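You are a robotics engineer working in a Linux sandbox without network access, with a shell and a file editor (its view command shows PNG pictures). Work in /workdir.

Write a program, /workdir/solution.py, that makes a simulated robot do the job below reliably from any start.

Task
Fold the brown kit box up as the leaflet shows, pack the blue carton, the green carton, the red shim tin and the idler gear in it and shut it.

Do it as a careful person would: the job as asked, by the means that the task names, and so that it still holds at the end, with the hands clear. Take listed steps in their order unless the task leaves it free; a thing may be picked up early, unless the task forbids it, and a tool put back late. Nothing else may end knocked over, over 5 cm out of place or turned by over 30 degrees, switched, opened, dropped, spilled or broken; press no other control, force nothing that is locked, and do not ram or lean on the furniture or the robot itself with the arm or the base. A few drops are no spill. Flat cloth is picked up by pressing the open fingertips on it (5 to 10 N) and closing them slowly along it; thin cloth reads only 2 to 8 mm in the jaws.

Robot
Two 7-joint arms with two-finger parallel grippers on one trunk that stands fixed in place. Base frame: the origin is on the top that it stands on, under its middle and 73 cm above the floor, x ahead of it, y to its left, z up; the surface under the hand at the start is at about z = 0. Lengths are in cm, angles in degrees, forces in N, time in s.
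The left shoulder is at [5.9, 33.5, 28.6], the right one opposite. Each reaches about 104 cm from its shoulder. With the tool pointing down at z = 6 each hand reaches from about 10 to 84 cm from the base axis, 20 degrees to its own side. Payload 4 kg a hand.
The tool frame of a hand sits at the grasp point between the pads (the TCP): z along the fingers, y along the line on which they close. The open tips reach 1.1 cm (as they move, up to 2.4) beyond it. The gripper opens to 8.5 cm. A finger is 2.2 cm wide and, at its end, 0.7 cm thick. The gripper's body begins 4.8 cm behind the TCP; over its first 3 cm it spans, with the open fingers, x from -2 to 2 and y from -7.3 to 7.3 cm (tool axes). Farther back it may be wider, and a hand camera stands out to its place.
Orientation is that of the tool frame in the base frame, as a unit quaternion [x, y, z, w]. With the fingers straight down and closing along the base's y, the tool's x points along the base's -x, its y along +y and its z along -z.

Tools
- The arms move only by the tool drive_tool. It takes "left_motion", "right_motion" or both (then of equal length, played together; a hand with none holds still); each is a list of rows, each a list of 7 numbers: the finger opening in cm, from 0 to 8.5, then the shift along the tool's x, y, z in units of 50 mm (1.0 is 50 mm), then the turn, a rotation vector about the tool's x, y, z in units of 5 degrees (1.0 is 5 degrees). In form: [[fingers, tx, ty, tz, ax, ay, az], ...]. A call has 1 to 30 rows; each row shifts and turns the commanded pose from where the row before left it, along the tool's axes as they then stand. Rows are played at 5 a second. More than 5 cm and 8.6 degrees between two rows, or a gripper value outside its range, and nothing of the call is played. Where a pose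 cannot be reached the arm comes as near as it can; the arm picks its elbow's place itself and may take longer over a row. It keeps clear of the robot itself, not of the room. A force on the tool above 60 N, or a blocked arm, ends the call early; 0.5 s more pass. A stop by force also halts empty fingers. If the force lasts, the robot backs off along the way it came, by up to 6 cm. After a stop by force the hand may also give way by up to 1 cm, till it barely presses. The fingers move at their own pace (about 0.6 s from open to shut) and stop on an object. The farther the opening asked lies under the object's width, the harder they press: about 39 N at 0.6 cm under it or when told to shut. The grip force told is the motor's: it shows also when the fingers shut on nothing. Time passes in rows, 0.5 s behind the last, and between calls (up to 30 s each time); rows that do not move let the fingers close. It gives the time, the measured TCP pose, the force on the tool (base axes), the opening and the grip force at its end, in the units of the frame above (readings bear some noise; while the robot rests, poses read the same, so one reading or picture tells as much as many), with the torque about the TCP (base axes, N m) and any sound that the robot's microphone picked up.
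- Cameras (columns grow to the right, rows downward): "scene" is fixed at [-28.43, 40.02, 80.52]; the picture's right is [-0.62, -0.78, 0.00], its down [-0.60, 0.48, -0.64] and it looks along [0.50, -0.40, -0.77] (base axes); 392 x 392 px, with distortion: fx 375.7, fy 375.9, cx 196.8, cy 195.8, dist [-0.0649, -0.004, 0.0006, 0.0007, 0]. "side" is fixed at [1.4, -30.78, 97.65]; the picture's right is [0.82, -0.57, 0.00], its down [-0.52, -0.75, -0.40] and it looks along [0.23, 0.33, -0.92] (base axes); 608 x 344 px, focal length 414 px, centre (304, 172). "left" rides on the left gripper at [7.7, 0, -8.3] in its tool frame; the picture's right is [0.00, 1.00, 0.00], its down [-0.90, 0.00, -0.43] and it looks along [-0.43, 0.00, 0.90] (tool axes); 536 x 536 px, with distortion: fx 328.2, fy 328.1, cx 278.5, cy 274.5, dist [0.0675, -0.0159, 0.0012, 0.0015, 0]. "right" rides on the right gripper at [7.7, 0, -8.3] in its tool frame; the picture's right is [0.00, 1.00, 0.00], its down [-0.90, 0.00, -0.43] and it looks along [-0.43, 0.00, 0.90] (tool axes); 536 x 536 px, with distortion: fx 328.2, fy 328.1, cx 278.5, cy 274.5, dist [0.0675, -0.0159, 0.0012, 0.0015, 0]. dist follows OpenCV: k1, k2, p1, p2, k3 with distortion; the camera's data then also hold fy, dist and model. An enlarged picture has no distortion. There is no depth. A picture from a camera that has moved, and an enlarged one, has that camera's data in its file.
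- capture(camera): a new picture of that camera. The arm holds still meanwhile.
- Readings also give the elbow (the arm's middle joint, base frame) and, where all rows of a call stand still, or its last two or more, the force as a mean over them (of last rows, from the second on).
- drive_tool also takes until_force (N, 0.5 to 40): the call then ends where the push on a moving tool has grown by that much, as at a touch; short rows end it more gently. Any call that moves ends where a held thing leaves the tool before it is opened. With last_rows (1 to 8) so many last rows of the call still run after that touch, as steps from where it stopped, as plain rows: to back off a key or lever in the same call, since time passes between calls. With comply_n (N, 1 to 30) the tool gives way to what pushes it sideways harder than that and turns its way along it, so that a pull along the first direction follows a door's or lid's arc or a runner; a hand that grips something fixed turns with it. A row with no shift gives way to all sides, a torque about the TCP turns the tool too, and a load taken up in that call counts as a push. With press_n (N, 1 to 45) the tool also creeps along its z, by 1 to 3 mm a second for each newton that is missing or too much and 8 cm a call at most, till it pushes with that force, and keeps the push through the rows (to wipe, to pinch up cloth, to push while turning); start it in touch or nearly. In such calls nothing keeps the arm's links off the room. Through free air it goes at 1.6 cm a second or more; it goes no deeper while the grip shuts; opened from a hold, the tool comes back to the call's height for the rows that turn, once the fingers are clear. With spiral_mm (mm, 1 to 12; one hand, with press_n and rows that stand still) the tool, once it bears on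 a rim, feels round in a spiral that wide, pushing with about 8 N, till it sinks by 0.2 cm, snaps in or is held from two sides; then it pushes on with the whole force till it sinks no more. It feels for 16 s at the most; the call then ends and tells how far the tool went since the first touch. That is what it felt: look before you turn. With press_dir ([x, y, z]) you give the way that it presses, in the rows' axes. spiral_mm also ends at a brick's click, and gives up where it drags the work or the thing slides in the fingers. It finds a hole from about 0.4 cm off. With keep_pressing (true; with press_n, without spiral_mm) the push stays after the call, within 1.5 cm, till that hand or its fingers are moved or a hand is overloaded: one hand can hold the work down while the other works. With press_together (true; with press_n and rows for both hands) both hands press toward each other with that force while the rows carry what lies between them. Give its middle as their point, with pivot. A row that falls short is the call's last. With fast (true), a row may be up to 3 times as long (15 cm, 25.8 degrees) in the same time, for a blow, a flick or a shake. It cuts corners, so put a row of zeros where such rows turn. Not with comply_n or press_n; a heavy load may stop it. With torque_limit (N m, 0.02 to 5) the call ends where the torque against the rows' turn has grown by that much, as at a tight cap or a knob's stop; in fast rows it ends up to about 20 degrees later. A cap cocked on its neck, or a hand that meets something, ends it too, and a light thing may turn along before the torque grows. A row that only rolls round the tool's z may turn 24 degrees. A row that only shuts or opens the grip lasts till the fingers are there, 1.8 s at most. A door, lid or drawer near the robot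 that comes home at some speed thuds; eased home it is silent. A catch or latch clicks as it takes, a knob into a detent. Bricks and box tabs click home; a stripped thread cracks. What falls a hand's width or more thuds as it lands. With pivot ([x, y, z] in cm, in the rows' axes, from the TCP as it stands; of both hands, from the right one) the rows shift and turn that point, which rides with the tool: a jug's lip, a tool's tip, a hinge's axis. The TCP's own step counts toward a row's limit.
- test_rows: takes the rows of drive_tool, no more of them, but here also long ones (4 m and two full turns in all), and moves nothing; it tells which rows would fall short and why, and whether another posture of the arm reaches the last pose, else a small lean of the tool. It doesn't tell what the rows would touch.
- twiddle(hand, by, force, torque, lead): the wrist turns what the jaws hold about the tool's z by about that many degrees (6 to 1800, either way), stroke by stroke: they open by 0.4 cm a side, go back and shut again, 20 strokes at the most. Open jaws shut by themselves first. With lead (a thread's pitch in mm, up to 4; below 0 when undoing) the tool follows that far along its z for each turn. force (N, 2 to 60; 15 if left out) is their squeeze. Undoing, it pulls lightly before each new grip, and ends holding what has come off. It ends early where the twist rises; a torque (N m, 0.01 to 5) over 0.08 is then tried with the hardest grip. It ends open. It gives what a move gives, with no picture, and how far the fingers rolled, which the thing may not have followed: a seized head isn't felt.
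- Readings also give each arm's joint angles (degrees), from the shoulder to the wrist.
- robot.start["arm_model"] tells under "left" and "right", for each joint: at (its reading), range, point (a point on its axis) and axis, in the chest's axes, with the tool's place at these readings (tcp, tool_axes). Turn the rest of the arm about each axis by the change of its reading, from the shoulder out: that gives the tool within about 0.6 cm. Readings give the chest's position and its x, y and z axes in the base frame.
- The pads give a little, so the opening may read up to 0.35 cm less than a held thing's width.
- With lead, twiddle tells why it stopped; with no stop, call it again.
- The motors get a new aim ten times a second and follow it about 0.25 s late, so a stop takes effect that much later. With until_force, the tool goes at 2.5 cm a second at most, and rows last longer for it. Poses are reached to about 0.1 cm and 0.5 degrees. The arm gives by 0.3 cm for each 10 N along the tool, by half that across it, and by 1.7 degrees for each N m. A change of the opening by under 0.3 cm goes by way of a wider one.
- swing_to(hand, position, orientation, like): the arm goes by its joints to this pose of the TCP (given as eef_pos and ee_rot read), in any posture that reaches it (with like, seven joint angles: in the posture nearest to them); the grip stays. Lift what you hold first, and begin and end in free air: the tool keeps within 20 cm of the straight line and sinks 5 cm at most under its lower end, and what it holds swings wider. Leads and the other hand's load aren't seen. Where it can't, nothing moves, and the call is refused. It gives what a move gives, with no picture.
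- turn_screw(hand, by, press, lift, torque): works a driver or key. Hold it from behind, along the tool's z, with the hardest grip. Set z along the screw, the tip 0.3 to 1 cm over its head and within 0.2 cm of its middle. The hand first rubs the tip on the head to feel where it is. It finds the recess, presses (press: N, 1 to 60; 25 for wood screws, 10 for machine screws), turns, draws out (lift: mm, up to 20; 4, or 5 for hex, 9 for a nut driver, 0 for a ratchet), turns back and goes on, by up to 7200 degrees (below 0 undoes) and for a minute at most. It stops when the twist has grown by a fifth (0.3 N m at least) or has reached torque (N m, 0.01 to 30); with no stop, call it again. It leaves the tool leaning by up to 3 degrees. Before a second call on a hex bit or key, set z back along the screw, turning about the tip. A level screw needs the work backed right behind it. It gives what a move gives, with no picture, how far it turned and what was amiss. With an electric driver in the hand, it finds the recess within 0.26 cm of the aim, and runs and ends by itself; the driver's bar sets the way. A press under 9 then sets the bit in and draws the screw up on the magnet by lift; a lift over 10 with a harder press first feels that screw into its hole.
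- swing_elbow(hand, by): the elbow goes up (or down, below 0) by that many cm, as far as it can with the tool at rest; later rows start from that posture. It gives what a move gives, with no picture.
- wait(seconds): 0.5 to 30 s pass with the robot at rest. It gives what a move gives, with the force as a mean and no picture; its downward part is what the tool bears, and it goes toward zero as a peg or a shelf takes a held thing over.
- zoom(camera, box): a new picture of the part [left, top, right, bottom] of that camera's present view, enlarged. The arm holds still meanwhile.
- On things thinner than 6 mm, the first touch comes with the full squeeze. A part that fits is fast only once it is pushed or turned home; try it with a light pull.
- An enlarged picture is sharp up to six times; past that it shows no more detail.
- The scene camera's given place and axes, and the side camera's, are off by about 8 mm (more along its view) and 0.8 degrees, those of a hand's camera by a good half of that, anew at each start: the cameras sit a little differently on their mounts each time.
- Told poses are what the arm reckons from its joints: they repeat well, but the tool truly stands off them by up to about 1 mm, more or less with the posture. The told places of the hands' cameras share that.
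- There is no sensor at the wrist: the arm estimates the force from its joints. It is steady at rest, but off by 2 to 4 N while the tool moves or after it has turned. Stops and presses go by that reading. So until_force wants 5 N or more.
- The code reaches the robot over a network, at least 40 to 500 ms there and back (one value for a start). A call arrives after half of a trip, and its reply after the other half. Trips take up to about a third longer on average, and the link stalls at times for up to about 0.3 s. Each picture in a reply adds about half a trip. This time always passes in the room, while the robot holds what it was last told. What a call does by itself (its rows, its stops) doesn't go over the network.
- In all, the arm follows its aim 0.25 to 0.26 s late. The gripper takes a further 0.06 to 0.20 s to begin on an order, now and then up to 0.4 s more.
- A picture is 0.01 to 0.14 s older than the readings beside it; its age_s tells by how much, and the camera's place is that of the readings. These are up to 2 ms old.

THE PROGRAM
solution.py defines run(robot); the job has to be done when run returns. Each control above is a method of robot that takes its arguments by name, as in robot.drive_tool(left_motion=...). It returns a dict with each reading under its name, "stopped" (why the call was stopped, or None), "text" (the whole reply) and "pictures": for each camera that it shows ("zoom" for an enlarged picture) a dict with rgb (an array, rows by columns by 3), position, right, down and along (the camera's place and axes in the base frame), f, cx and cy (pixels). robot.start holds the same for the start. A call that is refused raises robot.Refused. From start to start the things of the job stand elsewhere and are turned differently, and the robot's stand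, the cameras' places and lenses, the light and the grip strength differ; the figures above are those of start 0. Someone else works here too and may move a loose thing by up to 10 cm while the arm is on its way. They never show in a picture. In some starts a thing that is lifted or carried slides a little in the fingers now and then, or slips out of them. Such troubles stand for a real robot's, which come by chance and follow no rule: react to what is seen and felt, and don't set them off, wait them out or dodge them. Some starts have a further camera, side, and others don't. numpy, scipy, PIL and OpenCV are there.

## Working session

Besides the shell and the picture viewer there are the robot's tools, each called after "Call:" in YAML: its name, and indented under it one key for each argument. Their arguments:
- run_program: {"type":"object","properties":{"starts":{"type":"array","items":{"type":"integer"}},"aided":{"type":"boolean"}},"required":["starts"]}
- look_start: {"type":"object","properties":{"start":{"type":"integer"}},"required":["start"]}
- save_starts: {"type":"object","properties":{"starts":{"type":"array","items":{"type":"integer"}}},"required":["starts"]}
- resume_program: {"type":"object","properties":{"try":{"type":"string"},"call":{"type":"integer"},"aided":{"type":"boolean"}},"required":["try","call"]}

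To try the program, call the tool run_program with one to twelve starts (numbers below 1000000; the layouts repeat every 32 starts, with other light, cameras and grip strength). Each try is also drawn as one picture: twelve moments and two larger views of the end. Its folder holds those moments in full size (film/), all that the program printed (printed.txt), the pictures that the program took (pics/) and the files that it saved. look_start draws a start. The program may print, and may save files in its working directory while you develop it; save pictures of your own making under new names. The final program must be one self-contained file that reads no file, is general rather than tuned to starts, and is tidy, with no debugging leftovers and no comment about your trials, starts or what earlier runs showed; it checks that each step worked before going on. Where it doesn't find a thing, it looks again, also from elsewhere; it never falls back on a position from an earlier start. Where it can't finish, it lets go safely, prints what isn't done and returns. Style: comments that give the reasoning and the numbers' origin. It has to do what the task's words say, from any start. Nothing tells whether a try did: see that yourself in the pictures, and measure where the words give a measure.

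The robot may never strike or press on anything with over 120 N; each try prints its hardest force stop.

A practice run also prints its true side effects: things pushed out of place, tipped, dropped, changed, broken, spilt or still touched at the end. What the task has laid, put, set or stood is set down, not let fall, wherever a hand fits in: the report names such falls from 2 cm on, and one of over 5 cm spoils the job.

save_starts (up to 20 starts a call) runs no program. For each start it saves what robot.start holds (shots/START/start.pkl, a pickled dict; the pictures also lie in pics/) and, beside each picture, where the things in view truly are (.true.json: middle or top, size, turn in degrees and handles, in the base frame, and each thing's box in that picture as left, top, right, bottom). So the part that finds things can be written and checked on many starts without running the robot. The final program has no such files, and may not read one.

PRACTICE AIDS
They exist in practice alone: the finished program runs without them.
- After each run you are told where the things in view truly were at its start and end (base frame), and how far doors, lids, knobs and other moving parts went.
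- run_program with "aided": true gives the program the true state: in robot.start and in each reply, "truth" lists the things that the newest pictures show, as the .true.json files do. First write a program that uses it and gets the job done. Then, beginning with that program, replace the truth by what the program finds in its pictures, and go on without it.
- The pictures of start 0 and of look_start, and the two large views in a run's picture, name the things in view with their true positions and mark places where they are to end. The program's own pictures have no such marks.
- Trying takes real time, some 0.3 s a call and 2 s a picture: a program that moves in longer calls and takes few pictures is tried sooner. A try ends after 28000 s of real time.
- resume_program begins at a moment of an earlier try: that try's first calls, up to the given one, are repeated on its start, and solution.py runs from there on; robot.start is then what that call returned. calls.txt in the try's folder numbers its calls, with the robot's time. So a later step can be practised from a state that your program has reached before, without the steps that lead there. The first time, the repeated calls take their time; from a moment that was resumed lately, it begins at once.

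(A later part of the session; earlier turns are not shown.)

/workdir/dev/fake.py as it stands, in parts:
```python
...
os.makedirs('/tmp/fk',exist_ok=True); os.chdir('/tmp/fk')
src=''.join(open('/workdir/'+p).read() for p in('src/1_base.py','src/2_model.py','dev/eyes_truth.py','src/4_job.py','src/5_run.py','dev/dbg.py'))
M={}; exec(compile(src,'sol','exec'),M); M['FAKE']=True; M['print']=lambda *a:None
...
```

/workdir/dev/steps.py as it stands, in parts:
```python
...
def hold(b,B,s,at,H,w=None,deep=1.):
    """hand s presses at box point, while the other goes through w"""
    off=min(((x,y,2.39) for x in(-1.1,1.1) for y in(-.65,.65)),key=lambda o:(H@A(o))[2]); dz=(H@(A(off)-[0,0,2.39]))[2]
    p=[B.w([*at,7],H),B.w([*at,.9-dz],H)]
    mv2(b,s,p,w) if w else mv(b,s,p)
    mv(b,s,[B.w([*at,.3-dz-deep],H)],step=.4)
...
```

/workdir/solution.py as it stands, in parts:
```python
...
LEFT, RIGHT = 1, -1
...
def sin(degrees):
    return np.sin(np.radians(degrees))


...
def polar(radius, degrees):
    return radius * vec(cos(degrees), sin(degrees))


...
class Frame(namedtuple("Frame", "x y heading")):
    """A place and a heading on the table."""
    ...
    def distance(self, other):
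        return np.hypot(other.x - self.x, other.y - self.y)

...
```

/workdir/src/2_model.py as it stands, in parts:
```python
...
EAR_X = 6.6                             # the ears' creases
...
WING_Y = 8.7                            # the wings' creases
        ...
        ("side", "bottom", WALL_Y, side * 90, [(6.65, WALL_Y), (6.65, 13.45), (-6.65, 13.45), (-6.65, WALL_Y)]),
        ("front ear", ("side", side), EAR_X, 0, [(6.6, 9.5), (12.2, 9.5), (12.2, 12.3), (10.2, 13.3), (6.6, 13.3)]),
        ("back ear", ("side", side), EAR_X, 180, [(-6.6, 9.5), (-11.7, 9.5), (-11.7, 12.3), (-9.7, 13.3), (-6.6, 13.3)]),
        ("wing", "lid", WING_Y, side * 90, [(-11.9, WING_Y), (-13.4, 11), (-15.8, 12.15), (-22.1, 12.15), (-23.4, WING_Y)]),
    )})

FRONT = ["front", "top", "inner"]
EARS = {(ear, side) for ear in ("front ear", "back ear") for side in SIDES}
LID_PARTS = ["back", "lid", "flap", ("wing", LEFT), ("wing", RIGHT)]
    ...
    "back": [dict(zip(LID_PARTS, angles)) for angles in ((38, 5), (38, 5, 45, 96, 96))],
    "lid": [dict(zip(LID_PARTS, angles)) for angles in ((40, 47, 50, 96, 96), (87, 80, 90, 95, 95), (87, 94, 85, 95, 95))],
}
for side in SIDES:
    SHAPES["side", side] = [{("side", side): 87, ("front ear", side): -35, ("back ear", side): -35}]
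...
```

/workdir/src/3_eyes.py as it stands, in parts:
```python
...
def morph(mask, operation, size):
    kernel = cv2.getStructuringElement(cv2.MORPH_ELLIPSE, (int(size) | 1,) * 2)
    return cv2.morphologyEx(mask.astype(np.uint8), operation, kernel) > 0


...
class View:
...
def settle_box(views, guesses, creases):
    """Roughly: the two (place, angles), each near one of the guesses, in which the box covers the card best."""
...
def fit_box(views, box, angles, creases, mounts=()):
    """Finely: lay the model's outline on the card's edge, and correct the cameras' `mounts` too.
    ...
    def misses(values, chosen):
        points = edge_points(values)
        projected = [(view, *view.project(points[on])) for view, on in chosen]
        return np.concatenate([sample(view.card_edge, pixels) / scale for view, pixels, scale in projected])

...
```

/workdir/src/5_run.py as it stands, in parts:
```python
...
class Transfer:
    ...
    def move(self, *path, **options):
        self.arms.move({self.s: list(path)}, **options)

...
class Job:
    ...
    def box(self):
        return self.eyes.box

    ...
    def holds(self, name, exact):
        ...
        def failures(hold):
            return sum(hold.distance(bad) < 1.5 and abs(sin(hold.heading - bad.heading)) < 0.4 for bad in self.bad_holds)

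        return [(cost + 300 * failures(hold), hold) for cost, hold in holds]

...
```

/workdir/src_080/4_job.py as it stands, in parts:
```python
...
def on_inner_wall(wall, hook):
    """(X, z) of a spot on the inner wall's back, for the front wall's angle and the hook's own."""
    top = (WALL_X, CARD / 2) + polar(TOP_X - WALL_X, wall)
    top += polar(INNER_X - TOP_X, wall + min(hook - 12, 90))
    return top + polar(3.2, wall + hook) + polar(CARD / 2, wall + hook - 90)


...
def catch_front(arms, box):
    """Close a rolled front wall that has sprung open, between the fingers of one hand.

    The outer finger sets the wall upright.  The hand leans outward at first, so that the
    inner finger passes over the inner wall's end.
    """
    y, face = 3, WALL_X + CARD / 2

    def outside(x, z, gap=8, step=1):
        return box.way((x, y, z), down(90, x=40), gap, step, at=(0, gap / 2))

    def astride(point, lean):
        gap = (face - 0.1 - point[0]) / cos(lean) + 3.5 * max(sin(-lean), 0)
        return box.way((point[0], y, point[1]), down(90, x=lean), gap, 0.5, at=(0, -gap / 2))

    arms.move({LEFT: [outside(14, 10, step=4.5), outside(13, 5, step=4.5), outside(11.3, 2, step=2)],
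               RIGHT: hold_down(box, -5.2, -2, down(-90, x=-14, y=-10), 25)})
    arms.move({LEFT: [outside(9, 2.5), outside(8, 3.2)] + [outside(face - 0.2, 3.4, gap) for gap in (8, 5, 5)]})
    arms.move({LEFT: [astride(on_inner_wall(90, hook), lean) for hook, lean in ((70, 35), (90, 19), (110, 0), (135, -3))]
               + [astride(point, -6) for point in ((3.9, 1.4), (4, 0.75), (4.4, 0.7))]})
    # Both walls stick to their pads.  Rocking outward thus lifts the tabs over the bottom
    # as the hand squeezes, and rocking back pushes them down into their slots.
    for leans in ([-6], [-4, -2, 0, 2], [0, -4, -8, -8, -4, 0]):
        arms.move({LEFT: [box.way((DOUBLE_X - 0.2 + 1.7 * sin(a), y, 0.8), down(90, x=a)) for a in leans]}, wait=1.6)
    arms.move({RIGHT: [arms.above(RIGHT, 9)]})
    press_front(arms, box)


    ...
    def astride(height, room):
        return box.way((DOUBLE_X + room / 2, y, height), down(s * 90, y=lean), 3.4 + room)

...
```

```bash
cd /workdir && cat src/3_eyes.py
```

```text
# ---------------------------------------------------------------- seeing

def morph(mask, operation, size):
    kernel = cv2.getStructuringElement(cv2.MORPH_ELLIPSE, (int(size) | 1,) * 2)
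    return cv2.morphologyEx(mask.astype(np.uint8), operation, kernel) > 0


def signed_distance(mask):
    """Each pixel's distance from the mask's edge, negative inside."""
    inside, outside = (cv2.distanceTransform(m.astype(np.uint8), cv2.DIST_L2, 5) for m in (mask, ~mask))
    return np.where(mask, 0.5 - inside, outside - 0.5).clip(-99, 99)


def sample(image, pixels):
    return ndimage.map_coordinates(image, pixels[:, ::-1].T, order=1, mode="nearest")


def along_edges(corners, count):
    """Points along the sides of a polygon, or of several stacked ones."""
    return np.linspace(corners, np.roll(corners, 1, -2), count, endpoint=False).reshape(-1, 3)


def climb(score, start, steps, levels):
    """Pattern search: take any of the steps that raises the score; when none does, halve them."""
    best, value, steps = vec(*start), score(start), np.array(steps, float)
    for _ in range(levels):
        before = None
        while value != before:
            before = value
            for step in np.r_[steps, -steps]:
                if (trial := score(best + step)) > value:
                    best, value = best + step, trial
        steps /= 2
    return value, best


class Camera:
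    """What is learnt about a hand camera: its shift and turn from the told place, and its colour cast."""

    def __init__(self):
        self.mount, self.cast = np.zeros(6), None


class View:
    """One picture of a hand camera, freed of its distortion and its colour cast."""

    # What the open fingers cover, with a margin: the right half, in focal lengths from the centre.
    FINGERS = [(0, 0.62), (0.42, 0.62), (0.28, 0.38), (0.28, 0.09), (0.56, 0.09), (1, 0.5), (1, 1), (0, 1)]
    TRUNK = [[(*polar(6.3, a), z) for a in range(0, 360, 20) for z in (0, 4.5)],
             list(itertools.product((-7, 7.5), (-4.5, 4.5), (4, 12)))]

    def __init__(self, picture, camera):
        self.mount, self.position = camera.mount, vec(*picture["position"])
        self.axes = np.array([picture[axis] for axis in ("right", "down", "along")])
        self.f, self.centre = picture["f"], vec(picture["cx"], picture["cy"])
        given, ideal = (np.array([[self.f, 0, self.centre[0]], [0, fy, self.centre[1]], [0, 0, 1]])
                        for fy in (picture.get("fy", self.f), self.f))
        dist = vec(*picture.get("dist", [0] * 5))
        rgb = cv2.undistort(picture["rgb"], given, dist, None, ideal)
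        self.shape = rgb.shape[:2]

        frame = cv2.undistort(np.ones(self.shape, np.uint8), given, dist, None, ideal)
        hidden = 1 - cv2.erode(frame, np.ones((11, 11)), borderValue=0)
        cv2.fillPoly(hidden, [np.int32(self.centre + self.f * np.array(self.FINGERS) * (s, 1)) for s in SIDES], 1)
        self.hidden = (hidden | self.draw(self.TRUNK)) > 0

        # In logarithms shade only adds to `light`, and a colour cast only shifts the two tints.
        # The cast is that of the commonest tint near neutral: the grey table's.
        r, g, b = np.log(cv2.GaussianBlur(np.float32(rgb), (0, 0), 0.8) + 4).transpose(2, 0, 1)
        channels = light, warm, green = (r + g + b) / 3, r - b, g - (r + b) / 2
        if camera.cast is None:
            grey = ~self.hidden & (abs(warm) < 0.35) & (abs(green) < 0.18)
            grey &= abs(warm - np.percentile(warm[grey], 25)) < 0.12
            grey &= light >= np.median(light[grey])
            camera.cast = [np.median(channel[grey]) for channel in channels]
        self.light, self.warm, self.green = (channel - cast for channel, cast in zip(channels, camera.cast))

        # Card is 0.37 warmer than the table, and up to 0.55 in the shade.
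        card = (self.warm > 0.18) & (self.warm < 0.75) & (abs(self.green - 0.1 * self.warm) < 0.13)
        self.card = morph(morph(card, cv2.MORPH_CLOSE, 5), cv2.MORPH_OPEN, 3)
        self.card_edge = signed_distance(self.card)
        self.card_votes = self.votes(self.card)[::2, ::2].copy()
        self.contrast = np.hypot(*np.gradient(self.light))

    def pose(self):
        """The camera's corrected place and axes."""
        return (self.position + self.mount[:3] @ self.axes,
                cv2.Rodrigues(np.radians(self.mount[3:]))[0].T @ self.axes)

    def project(self, points):
        """The points' pixels, and how many pixels a centimetre covers at each."""
        position, axes = self.pose()
        local = (np.asarray(points, float).reshape(-1, 3) - position) @ axes.T
        scale = self.f / np.maximum(local[:, 2], 1)
        return self.centre + local[:, :2] * scale[:, None], scale

    def on_level(self, pixel, z):
        """Where a pixel's ray comes down to the height z."""
        position, axes = self.pose()
        ray = vec(*(pixel - self.centre) / self.f, 1) @ axes
        return position + ray * (z - position[2]) / min(ray[2], -0.01)

    def draw(self, bodies, shrink=1):
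        """The mask of convex bodies, each given by its corners."""
        mask = np.zeros([-(-n // shrink) for n in self.shape], np.uint8)
        for corners in bodies:
            cv2.fillConvexPoly(mask, cv2.convexHull(np.int32(self.project(corners)[0] * 8 / shrink)), 1, shift=3)
        return mask

    def votes(self, mask):
        """+1 where a pixel speaks for a body, -1 where against it, 0 where it cannot tell."""
        return np.float32(np.where(mask, 1, -1) * ~self.hidden)

    def tally(self, votes, bodies):
        """The sum of the votes that the bodies cover."""
        mask = self.draw(bodies, round(self.shape[0] / len(votes)))
        return cv2.mean(votes, mask)[0] * cv2.countNonZero(mask)


def box_state(values, angles, creases):
    """Place and angles for a list of x, y, heading and the angles of these creases."""
    stops = {"front": 91, "back": 87, "lid": 97}  # on the ears, and on the flap's end
    changed = {crease: np.clip(value, -60, stops.get(crease, 120)) for crease, value in zip(creases, values[3:])}
    return Frame(*values[:3]), {**angles, **changed}


def settle_box(views, guesses, creases):
    """Roughly: the two (place, angles), each near one of the guesses, in which the box covers the card best."""
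    def search(box, angles, free, levels):
        def score(values):
            bodies = slabs(*box_state(values, angles, free)).values()
            return sum(view.tally(view.card_votes, bodies) for view in views)

        # Besides single steps: a turn about the lid, and bend passed on from one crease to the next.
        single = np.diag([2, 2, 8] + [16] * len(free))
        swivel = np.r_[polar(1.5, box.heading + 90), 6, np.zeros(len(free))]
        value, best = climb(score, [*box, *(angles[c] for c in free)],
                            [*single, swivel, *(single[3:-1] - single[4:])], levels)
        return value, box_state(best, angles, free)

    placed = sorted((search(*guess, [], 2) for guess in guesses), key=lambda result: -result[0])
    return [search(*guess, creases, 4)[1] for _, guess in placed[:2]]


def fit_box(views, box, angles, creases, mounts=()):
    """Finely: lay the model's outline on the card's edge, and correct the cameras' `mounts` too.

    Gives the place, the angles, and the share of the outline that lies within 0.3 cm of the edge.
    """
    def state(values):
        for mount, correction in zip(mounts, values[3 + len(creases):].reshape(-1, 6)):
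            mount[:] = correction
        return box_state(values, angles, creases)

    def edge_points(values):
        return np.concatenate([along_edges(slab, 10) for slab in slabs(*state(values)).values()])

    def outlines(values):
        points, bodies = edge_points(values), slabs(*state(values)).values()
        for view in views:
            pixels = view.project(points)[0]
            depth = -sample(signed_distance(morph(view.draw(bodies), cv2.MORPH_CLOSE, 9)), pixels)
            yield view, (depth < 1.2) & (sample(np.float32(view.hidden), pixels) == 0)

    def misses(values, chosen):
        points = edge_points(values)
        projected = [(view, *view.project(points[on])) for view, on in chosen]
        return np.concatenate([sample(view.card_edge, pixels) / scale for view, pixels, scale in projected])

    start = values = np.concatenate([box, [angles[c] for c in creases], *mounts])
    # Weak springs to the first guess hold what the pictures leave open.
    springs = np.r_[[0.01] * 3, [0.01] * len(creases), [0.15] * 6 * len(mounts)]
    for tolerance in (0.4, 0.15, 0.1):
        chosen = list(outlines(values))
        values = least_squares(lambda v: np.r_[tolerance * np.arctan(misses(v, chosen) / tolerance), springs * (v - start)],
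                               values, x_scale="jac", ftol=1e-4, max_nfev=15).x
    found = abs(misses(values, outlines(values))) < 0.3
    return *state(values), found.sum() / max(len(found), 100)


def find_box(views, guesses, creases):
    return max((fit_box(views, *rough, creases) for rough in settle_box(views, guesses, creases)), key=lambda fit: fit[2])


def ear_angle(views, box, angles, ear):
    """A folded ear stands against card, so it is placed by the contrast along its cut edges."""
    def support(angle):
        points = along_edges(slabs(box, {**angles, ear: angle})[ear].mean(0), 12)
        return sum(sample(edges, view.project(points)[0]).mean() for view, edges in images)

    images = [(view, cv2.GaussianBlur(np.minimum(view.contrast, 0.06), (0, 0), 1.5)) for view in views]
    return max(range(-60, 122, 2), key=support)


def part_masks(view, name, place, attitude):
    """What a part covers in a picture, and what its label does if that faces the camera."""
    body, label = (place.world(corners) for corners in part_shape(name, *attitude))
    shows = len(label) and (view.position - label[0]) @ (turn("z", place.heading) @ turn("y", attitude[0]))[:, 2] > 0
    return view.draw([body]), view.draw([label] if shows else [])


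def spot_parts(view, expected, attitudes):
    """{name: (certainty, place)} for the parts that lie in full view, some of which are `expected` at a place.

    Cartons and tin are known by their paint.  The gear is as grey as the table and now
    darker, now brighter, so it is known as a finely patterned disc with no paint next to it.
    """
    tint = np.hypot(view.warm, 1.5 * view.green)
    pattern = morph(view.contrast > 0.035, cv2.MORPH_CLOSE, 9)
    ground = view.card | ((tint < 0.15) & (view.light > -0.5))
    colours = {"blue carton": view.warm < -0.25,
               "green carton": (view.green > 0.1) & (view.green > view.warm),
               "red shim tin": (view.green < -0.15) & (view.warm > 0.35)}
    paint = np.any(list(colours.values()), axis=0)
    grey = morph(tint < 0.22, cv2.MORPH_OPEN, 5)
    white = morph(grey & (view.light > -0.7), cv2.MORPH_CLOSE, 5)
    # Contrast spreads some two pixels beyond an edge, and in the box the gear's flank mirrors the card.
    colours[GEAR] = morph(pattern, cv2.MORPH_ERODE, 5) & morph(grey, cv2.MORPH_DILATE, 21) & ~paint
    lettering = 0.8 * view.f / view.position[2]  # pixels: white print up to 0.8 cm wide breaks a carton's paint
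    taken, found = view.hidden.copy(), {}

    def is_plausible(name, body, label):
        close, around = (morph(body, cv2.MORPH_DILATE, share * body.sum() ** 0.5) for share in (0.3, 0.8))
        if view.hidden[body].mean() > 0.1 or ground[around & ~body].mean() < 0.3:
            return False
        if name == GEAR:
            return (paint & ~taken)[close].mean() < 0.03 and grey[body].mean() > 0.4 + 0.35 * grey[around & ~close].mean()
        # On edge, a label lies in the shade and takes on the card's tint.
        return attitudes[name] == ANYHOW or grey[label].sum() >= 0.4 * label.sum()

    for name, (_, is_round) in PARTS.items():
        mask = morph(colours[name] & ~taken, cv2.MORPH_CLOSE, 7 if is_round else lettering)
        mask = morph(ndimage.binary_fill_holes(mask), cv2.MORPH_OPEN, 13) if is_round else morph(mask, cv2.MORPH_OPEN, 3)
        evidence = mask, mask | (pattern & ~paint & ~taken), white
        least = 0.15 if not is_round else 0.3 if attitudes[name] == ANYHOW else 0.5  # of its area when it lies flat
        count, _, stats, middles = cv2.connectedComponentsWithStats(np.uint8(mask))
        for i in range(1, count):
            middle = view.on_level(middles[i], 1)
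            area = view.draw([part_shape(name)[0] + (*middle[:2], 0)]).sum()
            on_table = -9 < middle[0] < 52 and abs(middle[1]) < 56
            if on_table and area > 500 and least < stats[i, cv2.CC_STAT_AREA] / area < 1.8:
                certainty, place, masks = fit_part(view, name, middle, evidence, expected.get(name), attitudes[name])
                if certainty > found.get(name, (0.72 if is_round else 0.45,))[0] and is_plausible(name, *masks):
                    found[name], covered = (certainty, place), masks[0]
        if name in found:
            taken |= morph(covered, cv2.MORPH_DILATE, 7)
    return found


def fit_part(view, name, near, evidence, expected, attitudes):
    """Lay a part's model on the masks of its colour, of anything solid and of anything white.

    Gives the overlap with its colour, its place, and the masks of its body and its label.
    """
    is_round = PARTS[name][1]
    (column, row), reach = np.int32(view.project(near)[0][0]), int(7 * view.project(near)[1][0])
    window = np.s_[max(row - reach, 0):row + reach, max(column - reach, 0):column + reach]
    colour, solid, white = (view.votes(mask)[window] for mask in evidence)

    def search(start, attitude, size, levels):
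        def score(values):
            body, label = (mask[window] for mask in part_masks(view, name, Frame(*values), attitude))
            return ((body & ~label) * colour).sum() + (0 if is_round else 0.5 * (body * solid + label * white).sum())

        steps = size * np.diag([1, 1, 20])[:2 if is_round and attitude in LEVEL else 3]
        return *climb(score, start, steps, levels), attitude

    def likelihood(result):
        """With a neighbour beside a carton's band, its label might lie on either side: 3 cm apart."""
        value, place, attitude = result
        surprise = min(expected.distance(Frame(*place)), 3) if expected else 0
        return value * (1 - 0.12 * surprise - 0.1 * (attitude not in LEVEL))

    rough = [search((*near[:2], heading), attitude, 0.8, 2) for attitude in attitudes if not (is_round and attitude[1])
             for heading in range(0, 360, 360 if is_round and attitude in LEVEL else 60)]
    _, best, attitude = search(*max(rough, key=likelihood)[1:], 0.2, 3)
    body, label = (mask > 0 for mask in part_masks(view, name, Frame(*best), attitude))
    seen, painted = evidence[0] & morph(body, cv2.MORPH_DILATE, reach / 3), body & ~label
    # Among so many tipped attitudes, one fits almost any patch fairly well.
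    certainty = (seen & painted).sum() / max((seen | painted).sum(), 1) - 0.05 * (attitude not in LEVEL)
    return certainty, Frame(*best), (body, label)


class Eyes:
    """What is known of the box and the parts, kept up to date with the hands' cameras."""

    # (x, y, yaw) from which the left hand searches its half of the table; mirrored for the right.
    LOOKOUTS = [(28, 20, -25), (20, 19, 5), (36, 13, 0), (38, 32, 0), (24, 46, 0), (24, 26, 60)]
    # A right fit has over 0.8 of its outline on the card's edge, a wrong one under 0.5.
    GOOD_FIT = 0.62

    def __init__(self, arms):
        self.arms, self.box, self.parts = arms, None, {}
        self.angles, self.attitudes = dict.fromkeys(PANELS, 0), dict.fromkeys(PARTS, RIGHT_WAY_UP)
        self.cameras = {s: Camera() for s in SIDES}

    def may_be_tipped(self, name):
        return self.attitudes[name] == ANYHOW

    def view(self, s):
        return View(self.arms.call("capture", camera=HAND[s])["pictures"][HAND[s]], self.cameras[s])

    def views_from(self, ways):
        self.arms.park(ways)
        return [self.view(s) for s in ways]

    @staticmethod
    def lookout(x, y, yaw):
        return {s: TABLE.way((x, s * y, 24), down(s * yaw), OPEN) for s in SIDES}

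    @staticmethod
    def stations(near):
        """Where the hands wait and look: off the box's front corners, tipped to see past the fingers."""
        stand = Frame(np.clip(near.x, 21, 35), np.clip(near.y, -5, 5), 0)
        return {s: stand.way((7, s * 13, 20), turn("z", s * 50) @ down(x=20), OPEN) for s in SIDES}

    def survey(self):
        """Find the flat blank and the parts.  Seen from two places, the blank also calibrates each camera."""
        ways = self.lookout(*self.LOOKOUTS[0])
        for s in SIDES:
            self.arms.swing(s, ways[s])
        views = self.views_from(ways) + self.views_from(self.stations(FLAT_PLACE))
        mounts = [camera.mount for camera in self.cameras.values()]
        for lookout in self.LOOKOUTS[1:]:
            card = np.array([view.on_level(8 * pixel[::-1], 0)[:2] for view in views
                             for pixel in np.argwhere((view.card & ~view.hidden)[::8, ::8])]).reshape(-1, 2)
            card = card[(abs(card - FLAT_PLACE[:2]) < 25).all(1)]
            if len(card):
                # The blank's middle lies 4 cm behind that of the bottom.
                guesses = [(Frame(*(np.median(card, 0) + polar(4, h)), h), self.angles) for h in range(0, 360, 30)]
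                self.box, _, quality = fit_box(views, *find_box(views, guesses, [])[:2], [], mounts)
                if quality > self.GOOD_FIT:
                    return self.find_parts(views)
            for mount in mounts:
                mount[:] = 0
            views += self.views_from(self.lookout(*lookout))
        raise GiveUp("the flat box was not found")

    def measure(self, creases=(), near=None):
        """Measure the box anew.  It may have been taken `near` another place, and these creases bent."""
        places = {self.box, near or self.box}
        shapes = [{}] + (SHAPES[creases[0]] if creases else [])
        views = self.views_from(self.stations(near or self.box))
        for lookout in self.LOOKOUTS[:3]:
            guesses = [(place, {**self.angles, **shape}) for place in places for shape in shapes]
            box, angles, quality = find_box(views, guesses, creases)
            if quality > self.GOOD_FIT:
                for ear in set(creases) & EARS:
                    angles[ear] = ear_angle(views, box, angles, ear)
                for name, part in self.parts.items():
                    if is_inside(self.box, part):
                        self.parts[name] = box.place(*self.box.relative(part))
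                self.box, self.angles = box, angles
                return self.find_parts(views)
            # Then it has been pushed about, or some other panel has moved too.
            places = {Frame(*(box[:2] + polar(6, a)), box.heading + h) for a in (0, 120, 240) for h in (-30, 30)} | {box}
            creases = list(dict.fromkeys([*creases, "front", ("side", LEFT), ("side", RIGHT), "back", "lid"]))
            views += self.views_from(self.lookout(*lookout))
        raise GiveUp("the box can no longer be made out")

    def find_parts(self, views):
        """Note the parts that these views show in new places, search for missing ones, and end at the stations."""
        for lookout in self.LOOKOUTS + [None]:
            sightings = [(certainty * view.project((*place[:2], 0))[1][0], certainty, name, place) for view in views
                         for name, (certainty, place) in spot_parts(view, self.parts, self.attitudes).items()]
            best = {name: (certainty, place) for _, certainty, name, place in sorted(sightings)}
            for name, (certainty, place) in best.items():
                # From afar a part seems up to 1.2 cm off, and more where the box's walls hide some of it.
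                known = self.parts.get(name)
                if not known or (certainty > 0.8 and place.distance(known) > 2 and not is_inside(self.box, known)):
                    self.parts[name] = place
            missing = [name for name in PARTS if name not in self.parts]
            if not missing:
                return self.arms.park(self.stations(self.box))
            if lookout:
                views = self.views_from(self.lookout(*lookout))
        raise GiveUp(f"the {missing[0]} was not found")

    def pinpoint(self, s, expected, ways, floor=0.0):
        """Measure parts near their `expected` places from a hand's waypoints, and forget those not seen.

        A second waypoint is used only if need be: where glare has washed out a part's paint.
        """
        self.parts = {name: place for name, place in self.parts.items() if name not in expected}
        for way in ways:
            if expected.keys() <= self.parts.keys():
                break
            self.arms.move({s: [way]}, wait=0.4)
            view = self.view(s)
            view.position[2] -= floor
            for name, (_, place) in spot_parts(view, expected, self.attitudes).items():
                if name in expected:
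                    self.parts.setdefault(name, place)

    def look_inside(self, s, expected):
        """Measure parts in the box, and their neighbours, from where no wall hides any of its bottom."""
        neighbours = {name: place for name, place in self.parts.items()
                      if name not in expected and is_inside(self.box, place)}
        self.pinpoint(s, {**neighbours, **expected}, [self.box.way((-2.5, 0, z), down(), OPEN) for z in (9, 15)], CARD)
        self.parts = {**neighbours, **self.parts}
```

```bash
cd /workdir && cp -r src src_bak_0800 && python3 - <<'EOF'
import re
def sub(path, old, new):
    t = open(path).read()
    assert t.count(old) == 1, (path, old, t.count(old))
    open(path, 'w').write(t.replace(old, new))

sub('src/2_model.py',
'''        ("front ear", ("side", side), EAR_X, 0, [(6.6, 9.5), (12.2, 9.5), (12.2, 12.3), (10.2, 13.3), (6.6, 13.3)]),
        ("back ear", ("side", side), EAR_X, 180, [(-6.6, 9.5), (-11.7, 9.5), (-11.7, 12.3), (-9.7, 13.3), (-6.6, 13.3)]),
        ("wing", "lid", WING_Y, side * 90, [(-11.9, WING_Y), (-13.4, 11), (-15.8, 12.15), (-22.1, 12.15), (-23.4, WING_Y)]),
''',
'''        ("front ear", ("side", side), EAR_X, 0,
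         [(6.6, 9.5), (12.2, 9.5), (12.2, 12.3), (10.2, 13.3), (6.6, 13.3)]),
        ("back ear", ("side", side), EAR_X, 180,
         [(-6.6, 9.5), (-11.7, 9.5), (-11.7, 12.3), (-9.7, 13.3), (-6.6, 13.3)]),
        ("wing", "lid", WING_Y, side * 90,
         [(-11.9, WING_Y), (-13.4, 11), (-15.8, 12.15), (-22.1, 12.15), (-23.4, WING_Y)]),
''')
sub('src/2_model.py',
'''    "lid": [dict(zip(LID_PARTS, angles)) for angles in ((40, 47, 50, 96, 96), (87, 80, 90, 95, 95), (87, 94, 85, 95, 95))],
''',
'''    "lid": [dict(zip(LID_PARTS, angles))
            for angles in ((40, 47, 50, 96, 96), (87, 80, 90, 95, 95), (87, 94, 85, 95, 95))],
''')
sub('src/3_eyes.py',
'''        values = least_squares(lambda v: np.r_[tolerance * np.arctan(misses(v, chosen) / tolerance), springs * (v - start)],
                               values, x_scale="jac", ftol=1e-4, max_nfev=15).x
''',
'''        values = least_squares(
            lambda v: np.r_[tolerance * np.arctan(misses(v, chosen) / tolerance), springs * (v - start)],
            values, x_scale="jac", ftol=1e-4, max_nfev=15).x
''')
sub('src/3_eyes.py',
'''    return max((fit_box(views, *rough, creases) for rough in settle_box(views, guesses, creases)), key=lambda fit: fit[2])
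''',
'''    fits = [fit_box(views, *rough, creases) for rough in settle_box(views, guesses, creases)]
    return max(fits, key=lambda fit: fit[2])
''')
sub('src/3_eyes.py',
'''            return (paint & ~taken)[close].mean() < 0.03 and grey[body].mean() > 0.4 + 0.35 * grey[around & ~close].mean()
''',
'''            return ((paint & ~taken)[close].mean() < 0.03
                    and grey[body].mean() > 0.4 + 0.35 * grey[around & ~close].mean())
''')
sub('src/3_eyes.py',
'''        mask = morph(ndimage.binary_fill_holes(mask), cv2.MORPH_OPEN, 13) if is_round else morph(mask, cv2.MORPH_OPEN, 3)
''',
'''        mask = morph(ndimage.binary_fill_holes(mask) if is_round else mask, cv2.MORPH_OPEN, 13 if is_round else 3)
''')
sub('src/3_eyes.py',
'''            places = {Frame(*(box[:2] + polar(6, a)), box.heading + h) for a in (0, 120, 240) for h in (-30, 30)} | {box}
''',
'''            places = {box} | {Frame(*(box[:2] + polar(6, a)), box.heading + h)
                              for a in (0, 120, 240) for h in (-30, 30)}
''')
sub('src/4_job.py',
'''    arms.move({LEFT: [astride(on_inner_wall(90, hook), lean) for hook, lean in ((70, 35), (90, 19), (110, 0), (135, -3))]
               + [astride(point, -6) for point in ((3.9, 1.4), (4, 0.75), (4.4, 0.7))]})
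''',
'''    rolling = [astride(on_inner_wall(90, hook), lean) for hook, lean in ((70, 35), (90, 19), (110, 0), (135, -3))]
    arms.move({LEFT: rolling + [astride(point, -6) for point in ((3.9, 1.4), (4, 0.75), (4.4, 0.7))]})
''')
sub('src/5_run.py',
'''            return sum(hold.distance(bad) < 1.5 and abs(sin(hold.heading - bad.heading)) < 0.4 for bad in self.bad_holds)
''',
'''            return sum(hold.distance(bad) < 1.5 and abs(sin(hold.heading - bad.heading)) < 0.4
                       for bad in self.bad_holds)
''')
EOF
./mk final && awk 'length > 120' solution.py | wc -l && wc -l solution.py && grep -nE "truth|open\(|imwrite|pickle|debug|dbg|\.save" solution.py; cp solution.py final_084.py; cp -r src src_084
```

```text
0
1697 solution.py
```

Call:
run_program:
  starts: [114,126,127,128,129,130,131,132,133,134,135,136]

```text
start 114: the program ran to its end; ended at 546 s after 269 calls; force stops 0; side effects: none; picture: runs/084_start114/film.png
truly, at the start (base frame, cm): brown kit box middle [18.1, 2.9, 0.2], turned 103.0 degrees; blue carton middle [26.0, -28.5, 1.0], turned -41.0 degrees; brown kit box inside top [18.0, 2.9, 0.3], turned 103.0 degrees; green carton middle [18.4, -20.0, 0.9], turned -146.0 degrees; red shim tin middle [19.7, 28.6, 0.9], turned 144.0 degrees; idler gear middle [34.7, 26.7, 0.9], turned 112.0 degrees; brown kit box left front ear middle [29.7, -6.0, 0.2], turned to -0.0 degrees (shut 90.0, open 0.0); brown kit box left side middle [20.7, -8.1, 0.2], turned to 0.0 degrees (shut 90.0, open 0.0); brown kit box inner wall middle [31.8, 6.0, 0.2], turned to 0.0 degrees (shut 90.0, open 0.0); brown kit box wall top middle [29.4, 5.5, 0.2], turned to -0.0 degrees (shut 90.0, open 0.0); brown kit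 box front wall middle [27.0, 4.9, 0.2], turned to -0.0 degrees (shut 90.0, open 0.0); brown kit box right front ear middle [24.7, 16.0, 0.2], turned to -0.0 degrees (shut 90.0, open 0.0); brown kit box left back ear middle [11.9, -10.1, 0.2], turned to 0.0 degrees (shut 90.0, open 0.0)
truly, at the end (base frame, cm): brown kit box middle [31.2, -1.3, 0.2], turned 110.0 degrees; blue carton middle [34.7, -3.9, 1.3], turned -70.0 degrees; brown kit box inside top [31.0, -1.3, 0.3], turned 110.0 degrees; green carton middle [27.1, 1.2, 1.2], turned -71.0 degrees; red shim tin middle [29.5, -5.8, 1.2], turned 173.0 degrees; idler gear middle [32.6, 3.1, 1.2], turned 142.0 degrees; brown kit box left lid wing middle [33.7, -9.5, 2.7], turned to 94.9 degrees (shut 90.0, open 0.0); brown kit box right front ear middle [35.2, 7.0, 2.3], turned to 89.5 degrees (shut 90.0, open 0.0); brown kit box left side middle [34.3, -9.9, 2.3], turned to 89.3 degrees (shut 90.0, open 0.0); brown kit box wall top middle [37.4, 1.0, 4.5], turned to 85.2 degrees (shut 90.0, open 0.0); brown kit box left front ear middle [39.6, -5.1, 2.3], turned to 89.5 degrees (shut 90.0, open 0.0); brown kit box front wall middle [37.7, 1.1, 2.3], turned to 89.3 degrees (shut 90.0, open 0.0); brown kit box inner wall middle [37.0, 0.8, 2.4], turned to 93.9 degrees (shut 90.0, open 0.0); brown kit box lid flap middle [36.6, 0.7, 2.5], turned to 85.6 degrees (shut 90.0, open 0.0); brown kit box right lid wing middle [27.8, 6.7, 2.7], turned to 93.2 degrees (shut 90.0, open 0.0); brown kit box right side middle [28.1, 7.3, 2.3], turned to 89.3 degrees (shut 90.0, open 0.0)
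truly, parts that move: brown kit box left front ear turns from 90 (shut) to 0 (open) degrees: -0 at the start, -71.1 to 161 on the way, 89.5 at the end; brown kit box left side turns from 90 (shut) to 0 (open) degrees: 0 at the start, 0 to 158.5 on the way, 89.3 at the end; brown kit box inner wall turns from 90 (shut) to 0 (open) degrees: 0 at the start, 0 to 107.7 on the way, 93.9 at the end; brown kit box wall top turns from 90 (shut) to 0 (open) degrees: -0 at the start, -0 to 96.4 on the way, 85.2 at the end; brown kit box front wall turns from 90 (shut) to 0 (open) degrees: -0 at the start, -0 to 90.6 on the way, 89.3 at the end; brown kit box right front ear turns from 90 (shut) to 0 (open) degrees: -0 at the start, -68.2 to 160.8 on the way, 89.5 at the end; brown kit box left back ear turns from 90 (shut) to 0 (open) degrees: 0 at the start, -71.1 to 162.7 on the way, 89.4 at the end; brown kit box right side turns from 90 (shut) to 0 (open) degrees: 0 at the start, 0 to 157.6 on the way, 89.3 at the end
The box is folded, packed and shut.

start 126: the program ran to its end; ended at 540 s after 268 calls; force stops 0; side effects: none; picture: runs/084_start126/film.png
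truly, at the start (base frame, cm): brown kit box middle [22.5, -3.1, 0.2], turned 94.0 degrees; blue carton middle [26.1, -23.5, 1.0], turned -50.0 degrees; brown kit box inside top [22.4, -3.2, 0.3], turned 94.0 degrees; green carton middle [14.9, -26.7, 0.9], turned 32.0 degrees; red shim tin middle [18.8, 22.3, 0.9], turned 95.0 degrees; idler gear middle [31.4, 20.5, 0.9], turned -54.0 degrees; brown kit box right front ear middle [31.0, 8.8, 0.2], turned to -0.0 degrees (shut 90.0, open 0.0); brown kit box inner wall middle [36.5, -2.1, 0.2], turned to 0.0 degrees (shut 90.0, open 0.0); brown kit box wall top middle [34.1, -2.3, 0.2], turned to -0.0 degrees (shut 90.0, open 0.0); brown kit box front wall middle [31.6, -2.5, 0.2], turned to -0.0 degrees (shut 90.0, open 0.0); brown kit box right side middle [21.7, 8.1, 0.2], turned to 0.0 degrees (shut 90.0, open 0.0); brown kit box left front ear middle [32.6, -13.7, 0.2], turned to -0.0 degrees (shut 90.0, open 0.0); brown kit box right back ear middle [12.7, 7.5, 0.2], turned to 0.0 degrees (shut 90.0, open 0.0); brown kit box left side middle [23.3, -14.4, 0.2], turned to 0.0 degrees (shut 90.0, open 0.0); brown kit box back wall middle [13.5, -3.8, 0.2], turned to -0.0 degrees (shut 90.0, open 0.0)
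truly, at the end (base frame, cm): brown kit box middle [30.9, -1.3, 0.2], turned 110.0 degrees; blue carton middle [34.3, -3.8, 1.3], turned -69.0 degrees; brown kit box inside top [30.8, -1.3, 0.3], turned 110.0 degrees; green carton middle [29.1, -5.8, 1.2], turned 20.0 degrees; red shim tin middle [26.6, 1.2, 1.2], turned 135.0 degrees; idler gear middle [32.3, 3.1, 1.2], turned -24.0 degrees; brown kit box left lid wing middle [33.4, -9.5, 2.8], turned to 94.4 degrees (shut 90.0, open 0.0); brown kit box right front ear middle [34.9, 7.1, 2.3], turned to 89.5 degrees (shut 90.0, open 0.0); brown kit box left side middle [34.1, -9.9, 2.3], turned to 89.1 degrees (shut 90.0, open 0.0); brown kit box wall top middle [37.1, 1.0, 4.5], turned to 84.5 degrees (shut 90.0, open 0.0); brown kit box left front ear middle [39.3, -5.1, 2.3], turned to 89.5 degrees (shut 90.0, open 0.0); brown kit box lid flap middle [36.4, 0.7, 2.7], turned to 86.2 degrees (shut 90.0, open 0.0); brown kit box front wall middle [37.5, 1.1, 2.3], turned to 89.3 degrees (shut 90.0, open 0.0); brown kit box right lid wing middle [27.6, 6.7, 2.8], turned to 94.3 degrees (shut 90.0, open 0.0); brown kit box inner wall middle [36.8, 0.9, 2.4], turned to 94.5 degrees (shut 90.0, open 0.0); brown kit box right side middle [27.8, 7.4, 2.3], turned to 89.1 degrees (shut 90.0, open 0.0)
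truly, parts that move: brown kit box right front ear turns from 90 (shut) to 0 (open) degrees: -0 at the start, -68.4 to 158.8 on the way, 89.5 at the end; brown kit box inner wall turns from 90 (shut) to 0 (open) degrees: 0 at the start, 0 to 110.9 on the way, 94.5 at the end; brown kit box wall top turns from 90 (shut) to 0 (open) degrees: -0 at the start, -0 to 97.7 on the way, 84.5 at the end; brown kit box front wall turns from 90 (shut) to 0 (open) degrees: -0 at the start, -0 to 90.7 on the way, 89.3 at the end; brown kit box right side turns from 90 (shut) to 0 (open) degrees: 0 at the start, 0 to 157.6 on the way, 89.1 at the end; brown kit box left front ear turns from 90 (shut) to 0 (open) degrees: -0 at the start, -69.2 to 161.1 on the way, 89.5 at the end; brown kit box right back ear turns from 90 (shut) to 0 (open) degrees: 0 at the start, -68.3 to 161.3 on the way, 89.4 at the end; brown kit box left side turns from 90 (shut) to 0 (open) degrees: 0 at the start, 0 to 157.9 on the way, 89.1 at the end
The box is folded, packed and shut.

start 127: the program ran to its end; ended at 539 s after 268 calls; force stops 0; side effects: none; picture: runs/084_start127/film.png
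truly, at the start (base frame, cm): brown kit box middle [25.8, 4.0, 0.2], turned 92.0 degrees; blue carton middle [17.8, -17.1, 1.0], turned 82.0 degrees; brown kit box inside top [25.6, 4.0, 0.3], turned 92.0 degrees; green carton middle [8.0, -22.8, 0.9], turned -4.0 degrees; red shim tin middle [28.8, 34.9, 0.9], turned 161.0 degrees; idler gear middle [22.3, 24.4, 0.9], turned -35.0 degrees; brown kit box left front ear middle [35.5, -6.9, 0.2], turned to -0.0 degrees (shut 90.0, open 0.0); brown kit box inner wall middle [39.8, 4.6, 0.2], turned to -0.0 degrees (shut 90.0, open 0.0); brown kit box wall top middle [37.3, 4.5, 0.2], turned to -0.0 degrees (shut 90.0, open 0.0); brown kit box front wall middle [34.9, 4.4, 0.2], turned to -0.0 degrees (shut 90.0, open 0.0); brown kit box left side middle [26.2, -7.3, 0.2], turned to 0.0 degrees (shut 90.0, open 0.0); brown kit box right front ear middle [34.6, 15.7, 0.2], turned to -0.0 degrees (shut 90.0, open 0.0); brown kit box left back ear middle [17.2, -7.6, 0.2], turned to 0.0 degrees (shut 90.0, open 0.0); brown kit box right side middle [25.4, 15.4, 0.2], turned to 0.0 degrees (shut 90.0, open 0.0); brown kit box back wall middle [16.7, 3.7, 0.2], turned to -0.0 degrees (shut 90.0, open 0.0)
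truly, at the end (base frame, cm): brown kit box middle [31.3, -1.2, 0.2], turned 110.0 degrees; blue carton middle [35.2, -3.8, 1.3], turned 110.0 degrees; brown kit box inside top [31.1, -1.3, 0.3], turned 110.0 degrees; green carton middle [29.6, -5.8, 1.2], turned -70.0 degrees; red shim tin middle [32.7, 3.1, 1.2], turned -178.0 degrees; idler gear middle [27.5, 1.3, 1.2], turned 5.0 degrees; brown kit box left lid wing middle [33.8, -9.4, 2.8], turned to 95.0 degrees (shut 90.0, open 0.0); brown kit box right front ear middle [35.2, 7.1, 2.3], turned to 89.5 degrees (shut 90.0, open 0.0); brown kit box left side middle [34.5, -9.8, 2.3], turned to 89.1 degrees (shut 90.0, open 0.0); brown kit box wall top middle [37.5, 1.1, 4.5], turned to 82.6 degrees (shut 90.0, open 0.0); brown kit box left front ear middle [39.7, -5.0, 2.3], turned to 89.5 degrees (shut 90.0, open 0.0); brown kit box lid flap middle [36.7, 0.8, 2.7], turned to 86.4 degrees (shut 90.0, open 0.0); brown kit box front wall middle [37.8, 1.2, 2.3], turned to 89.4 degrees (shut 90.0, open 0.0); brown kit box inner wall middle [37.1, 0.9, 2.4], turned to 96.4 degrees (shut 90.0, open 0.0); brown kit box right lid wing middle [27.9, 6.6, 2.8], turned to 95.1 degrees (shut 90.0, open 0.0); brown kit box right side middle [28.1, 7.4, 2.3], turned to 89.1 degrees (shut 90.0, open 0.0)
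truly, parts that move: brown kit box left front ear turns from 90 (shut) to 0 (open) degrees: -0 at the start, -69.7 to 159.4 on the way, 89.5 at the end; brown kit box inner wall turns from 90 (shut) to 0 (open) degrees: -0 at the start, -0 to 108.9 on the way, 96.4 at the end; brown kit box wall top turns from 90 (shut) to 0 (open) degrees: -0 at the start, -0 to 98.2 on the way, 82.6 at the end; brown kit box front wall turns from 90 (shut) to 0 (open) degrees: -0 at the start, -0 to 90.7 on the way, 89.4 at the end; brown kit box left side turns from 90 (shut) to 0 (open) degrees: 0 at the start, 0 to 158.1 on the way, 89.1 at the end; brown kit box right front ear turns from 90 (shut) to 0 (open) degrees: -0 at the start, -69.7 to 159.7 on the way, 89.5 at the end; brown kit box left back ear turns from 90 (shut) to 0 (open) degrees: 0 at the start, -69.7 to 162.9 on the way, 89.4 at the end; brown kit box right side turns from 90 (shut) to 0 (open) degrees: 0 at the start, 0 to 158.1 on the way, 89.1 at the end
The box is folded, packed and shut.

start 128: the program ran to its end; ended at 688 s after 388 calls; force stops 0; side effects: none; picture: runs/084_start128/film.png
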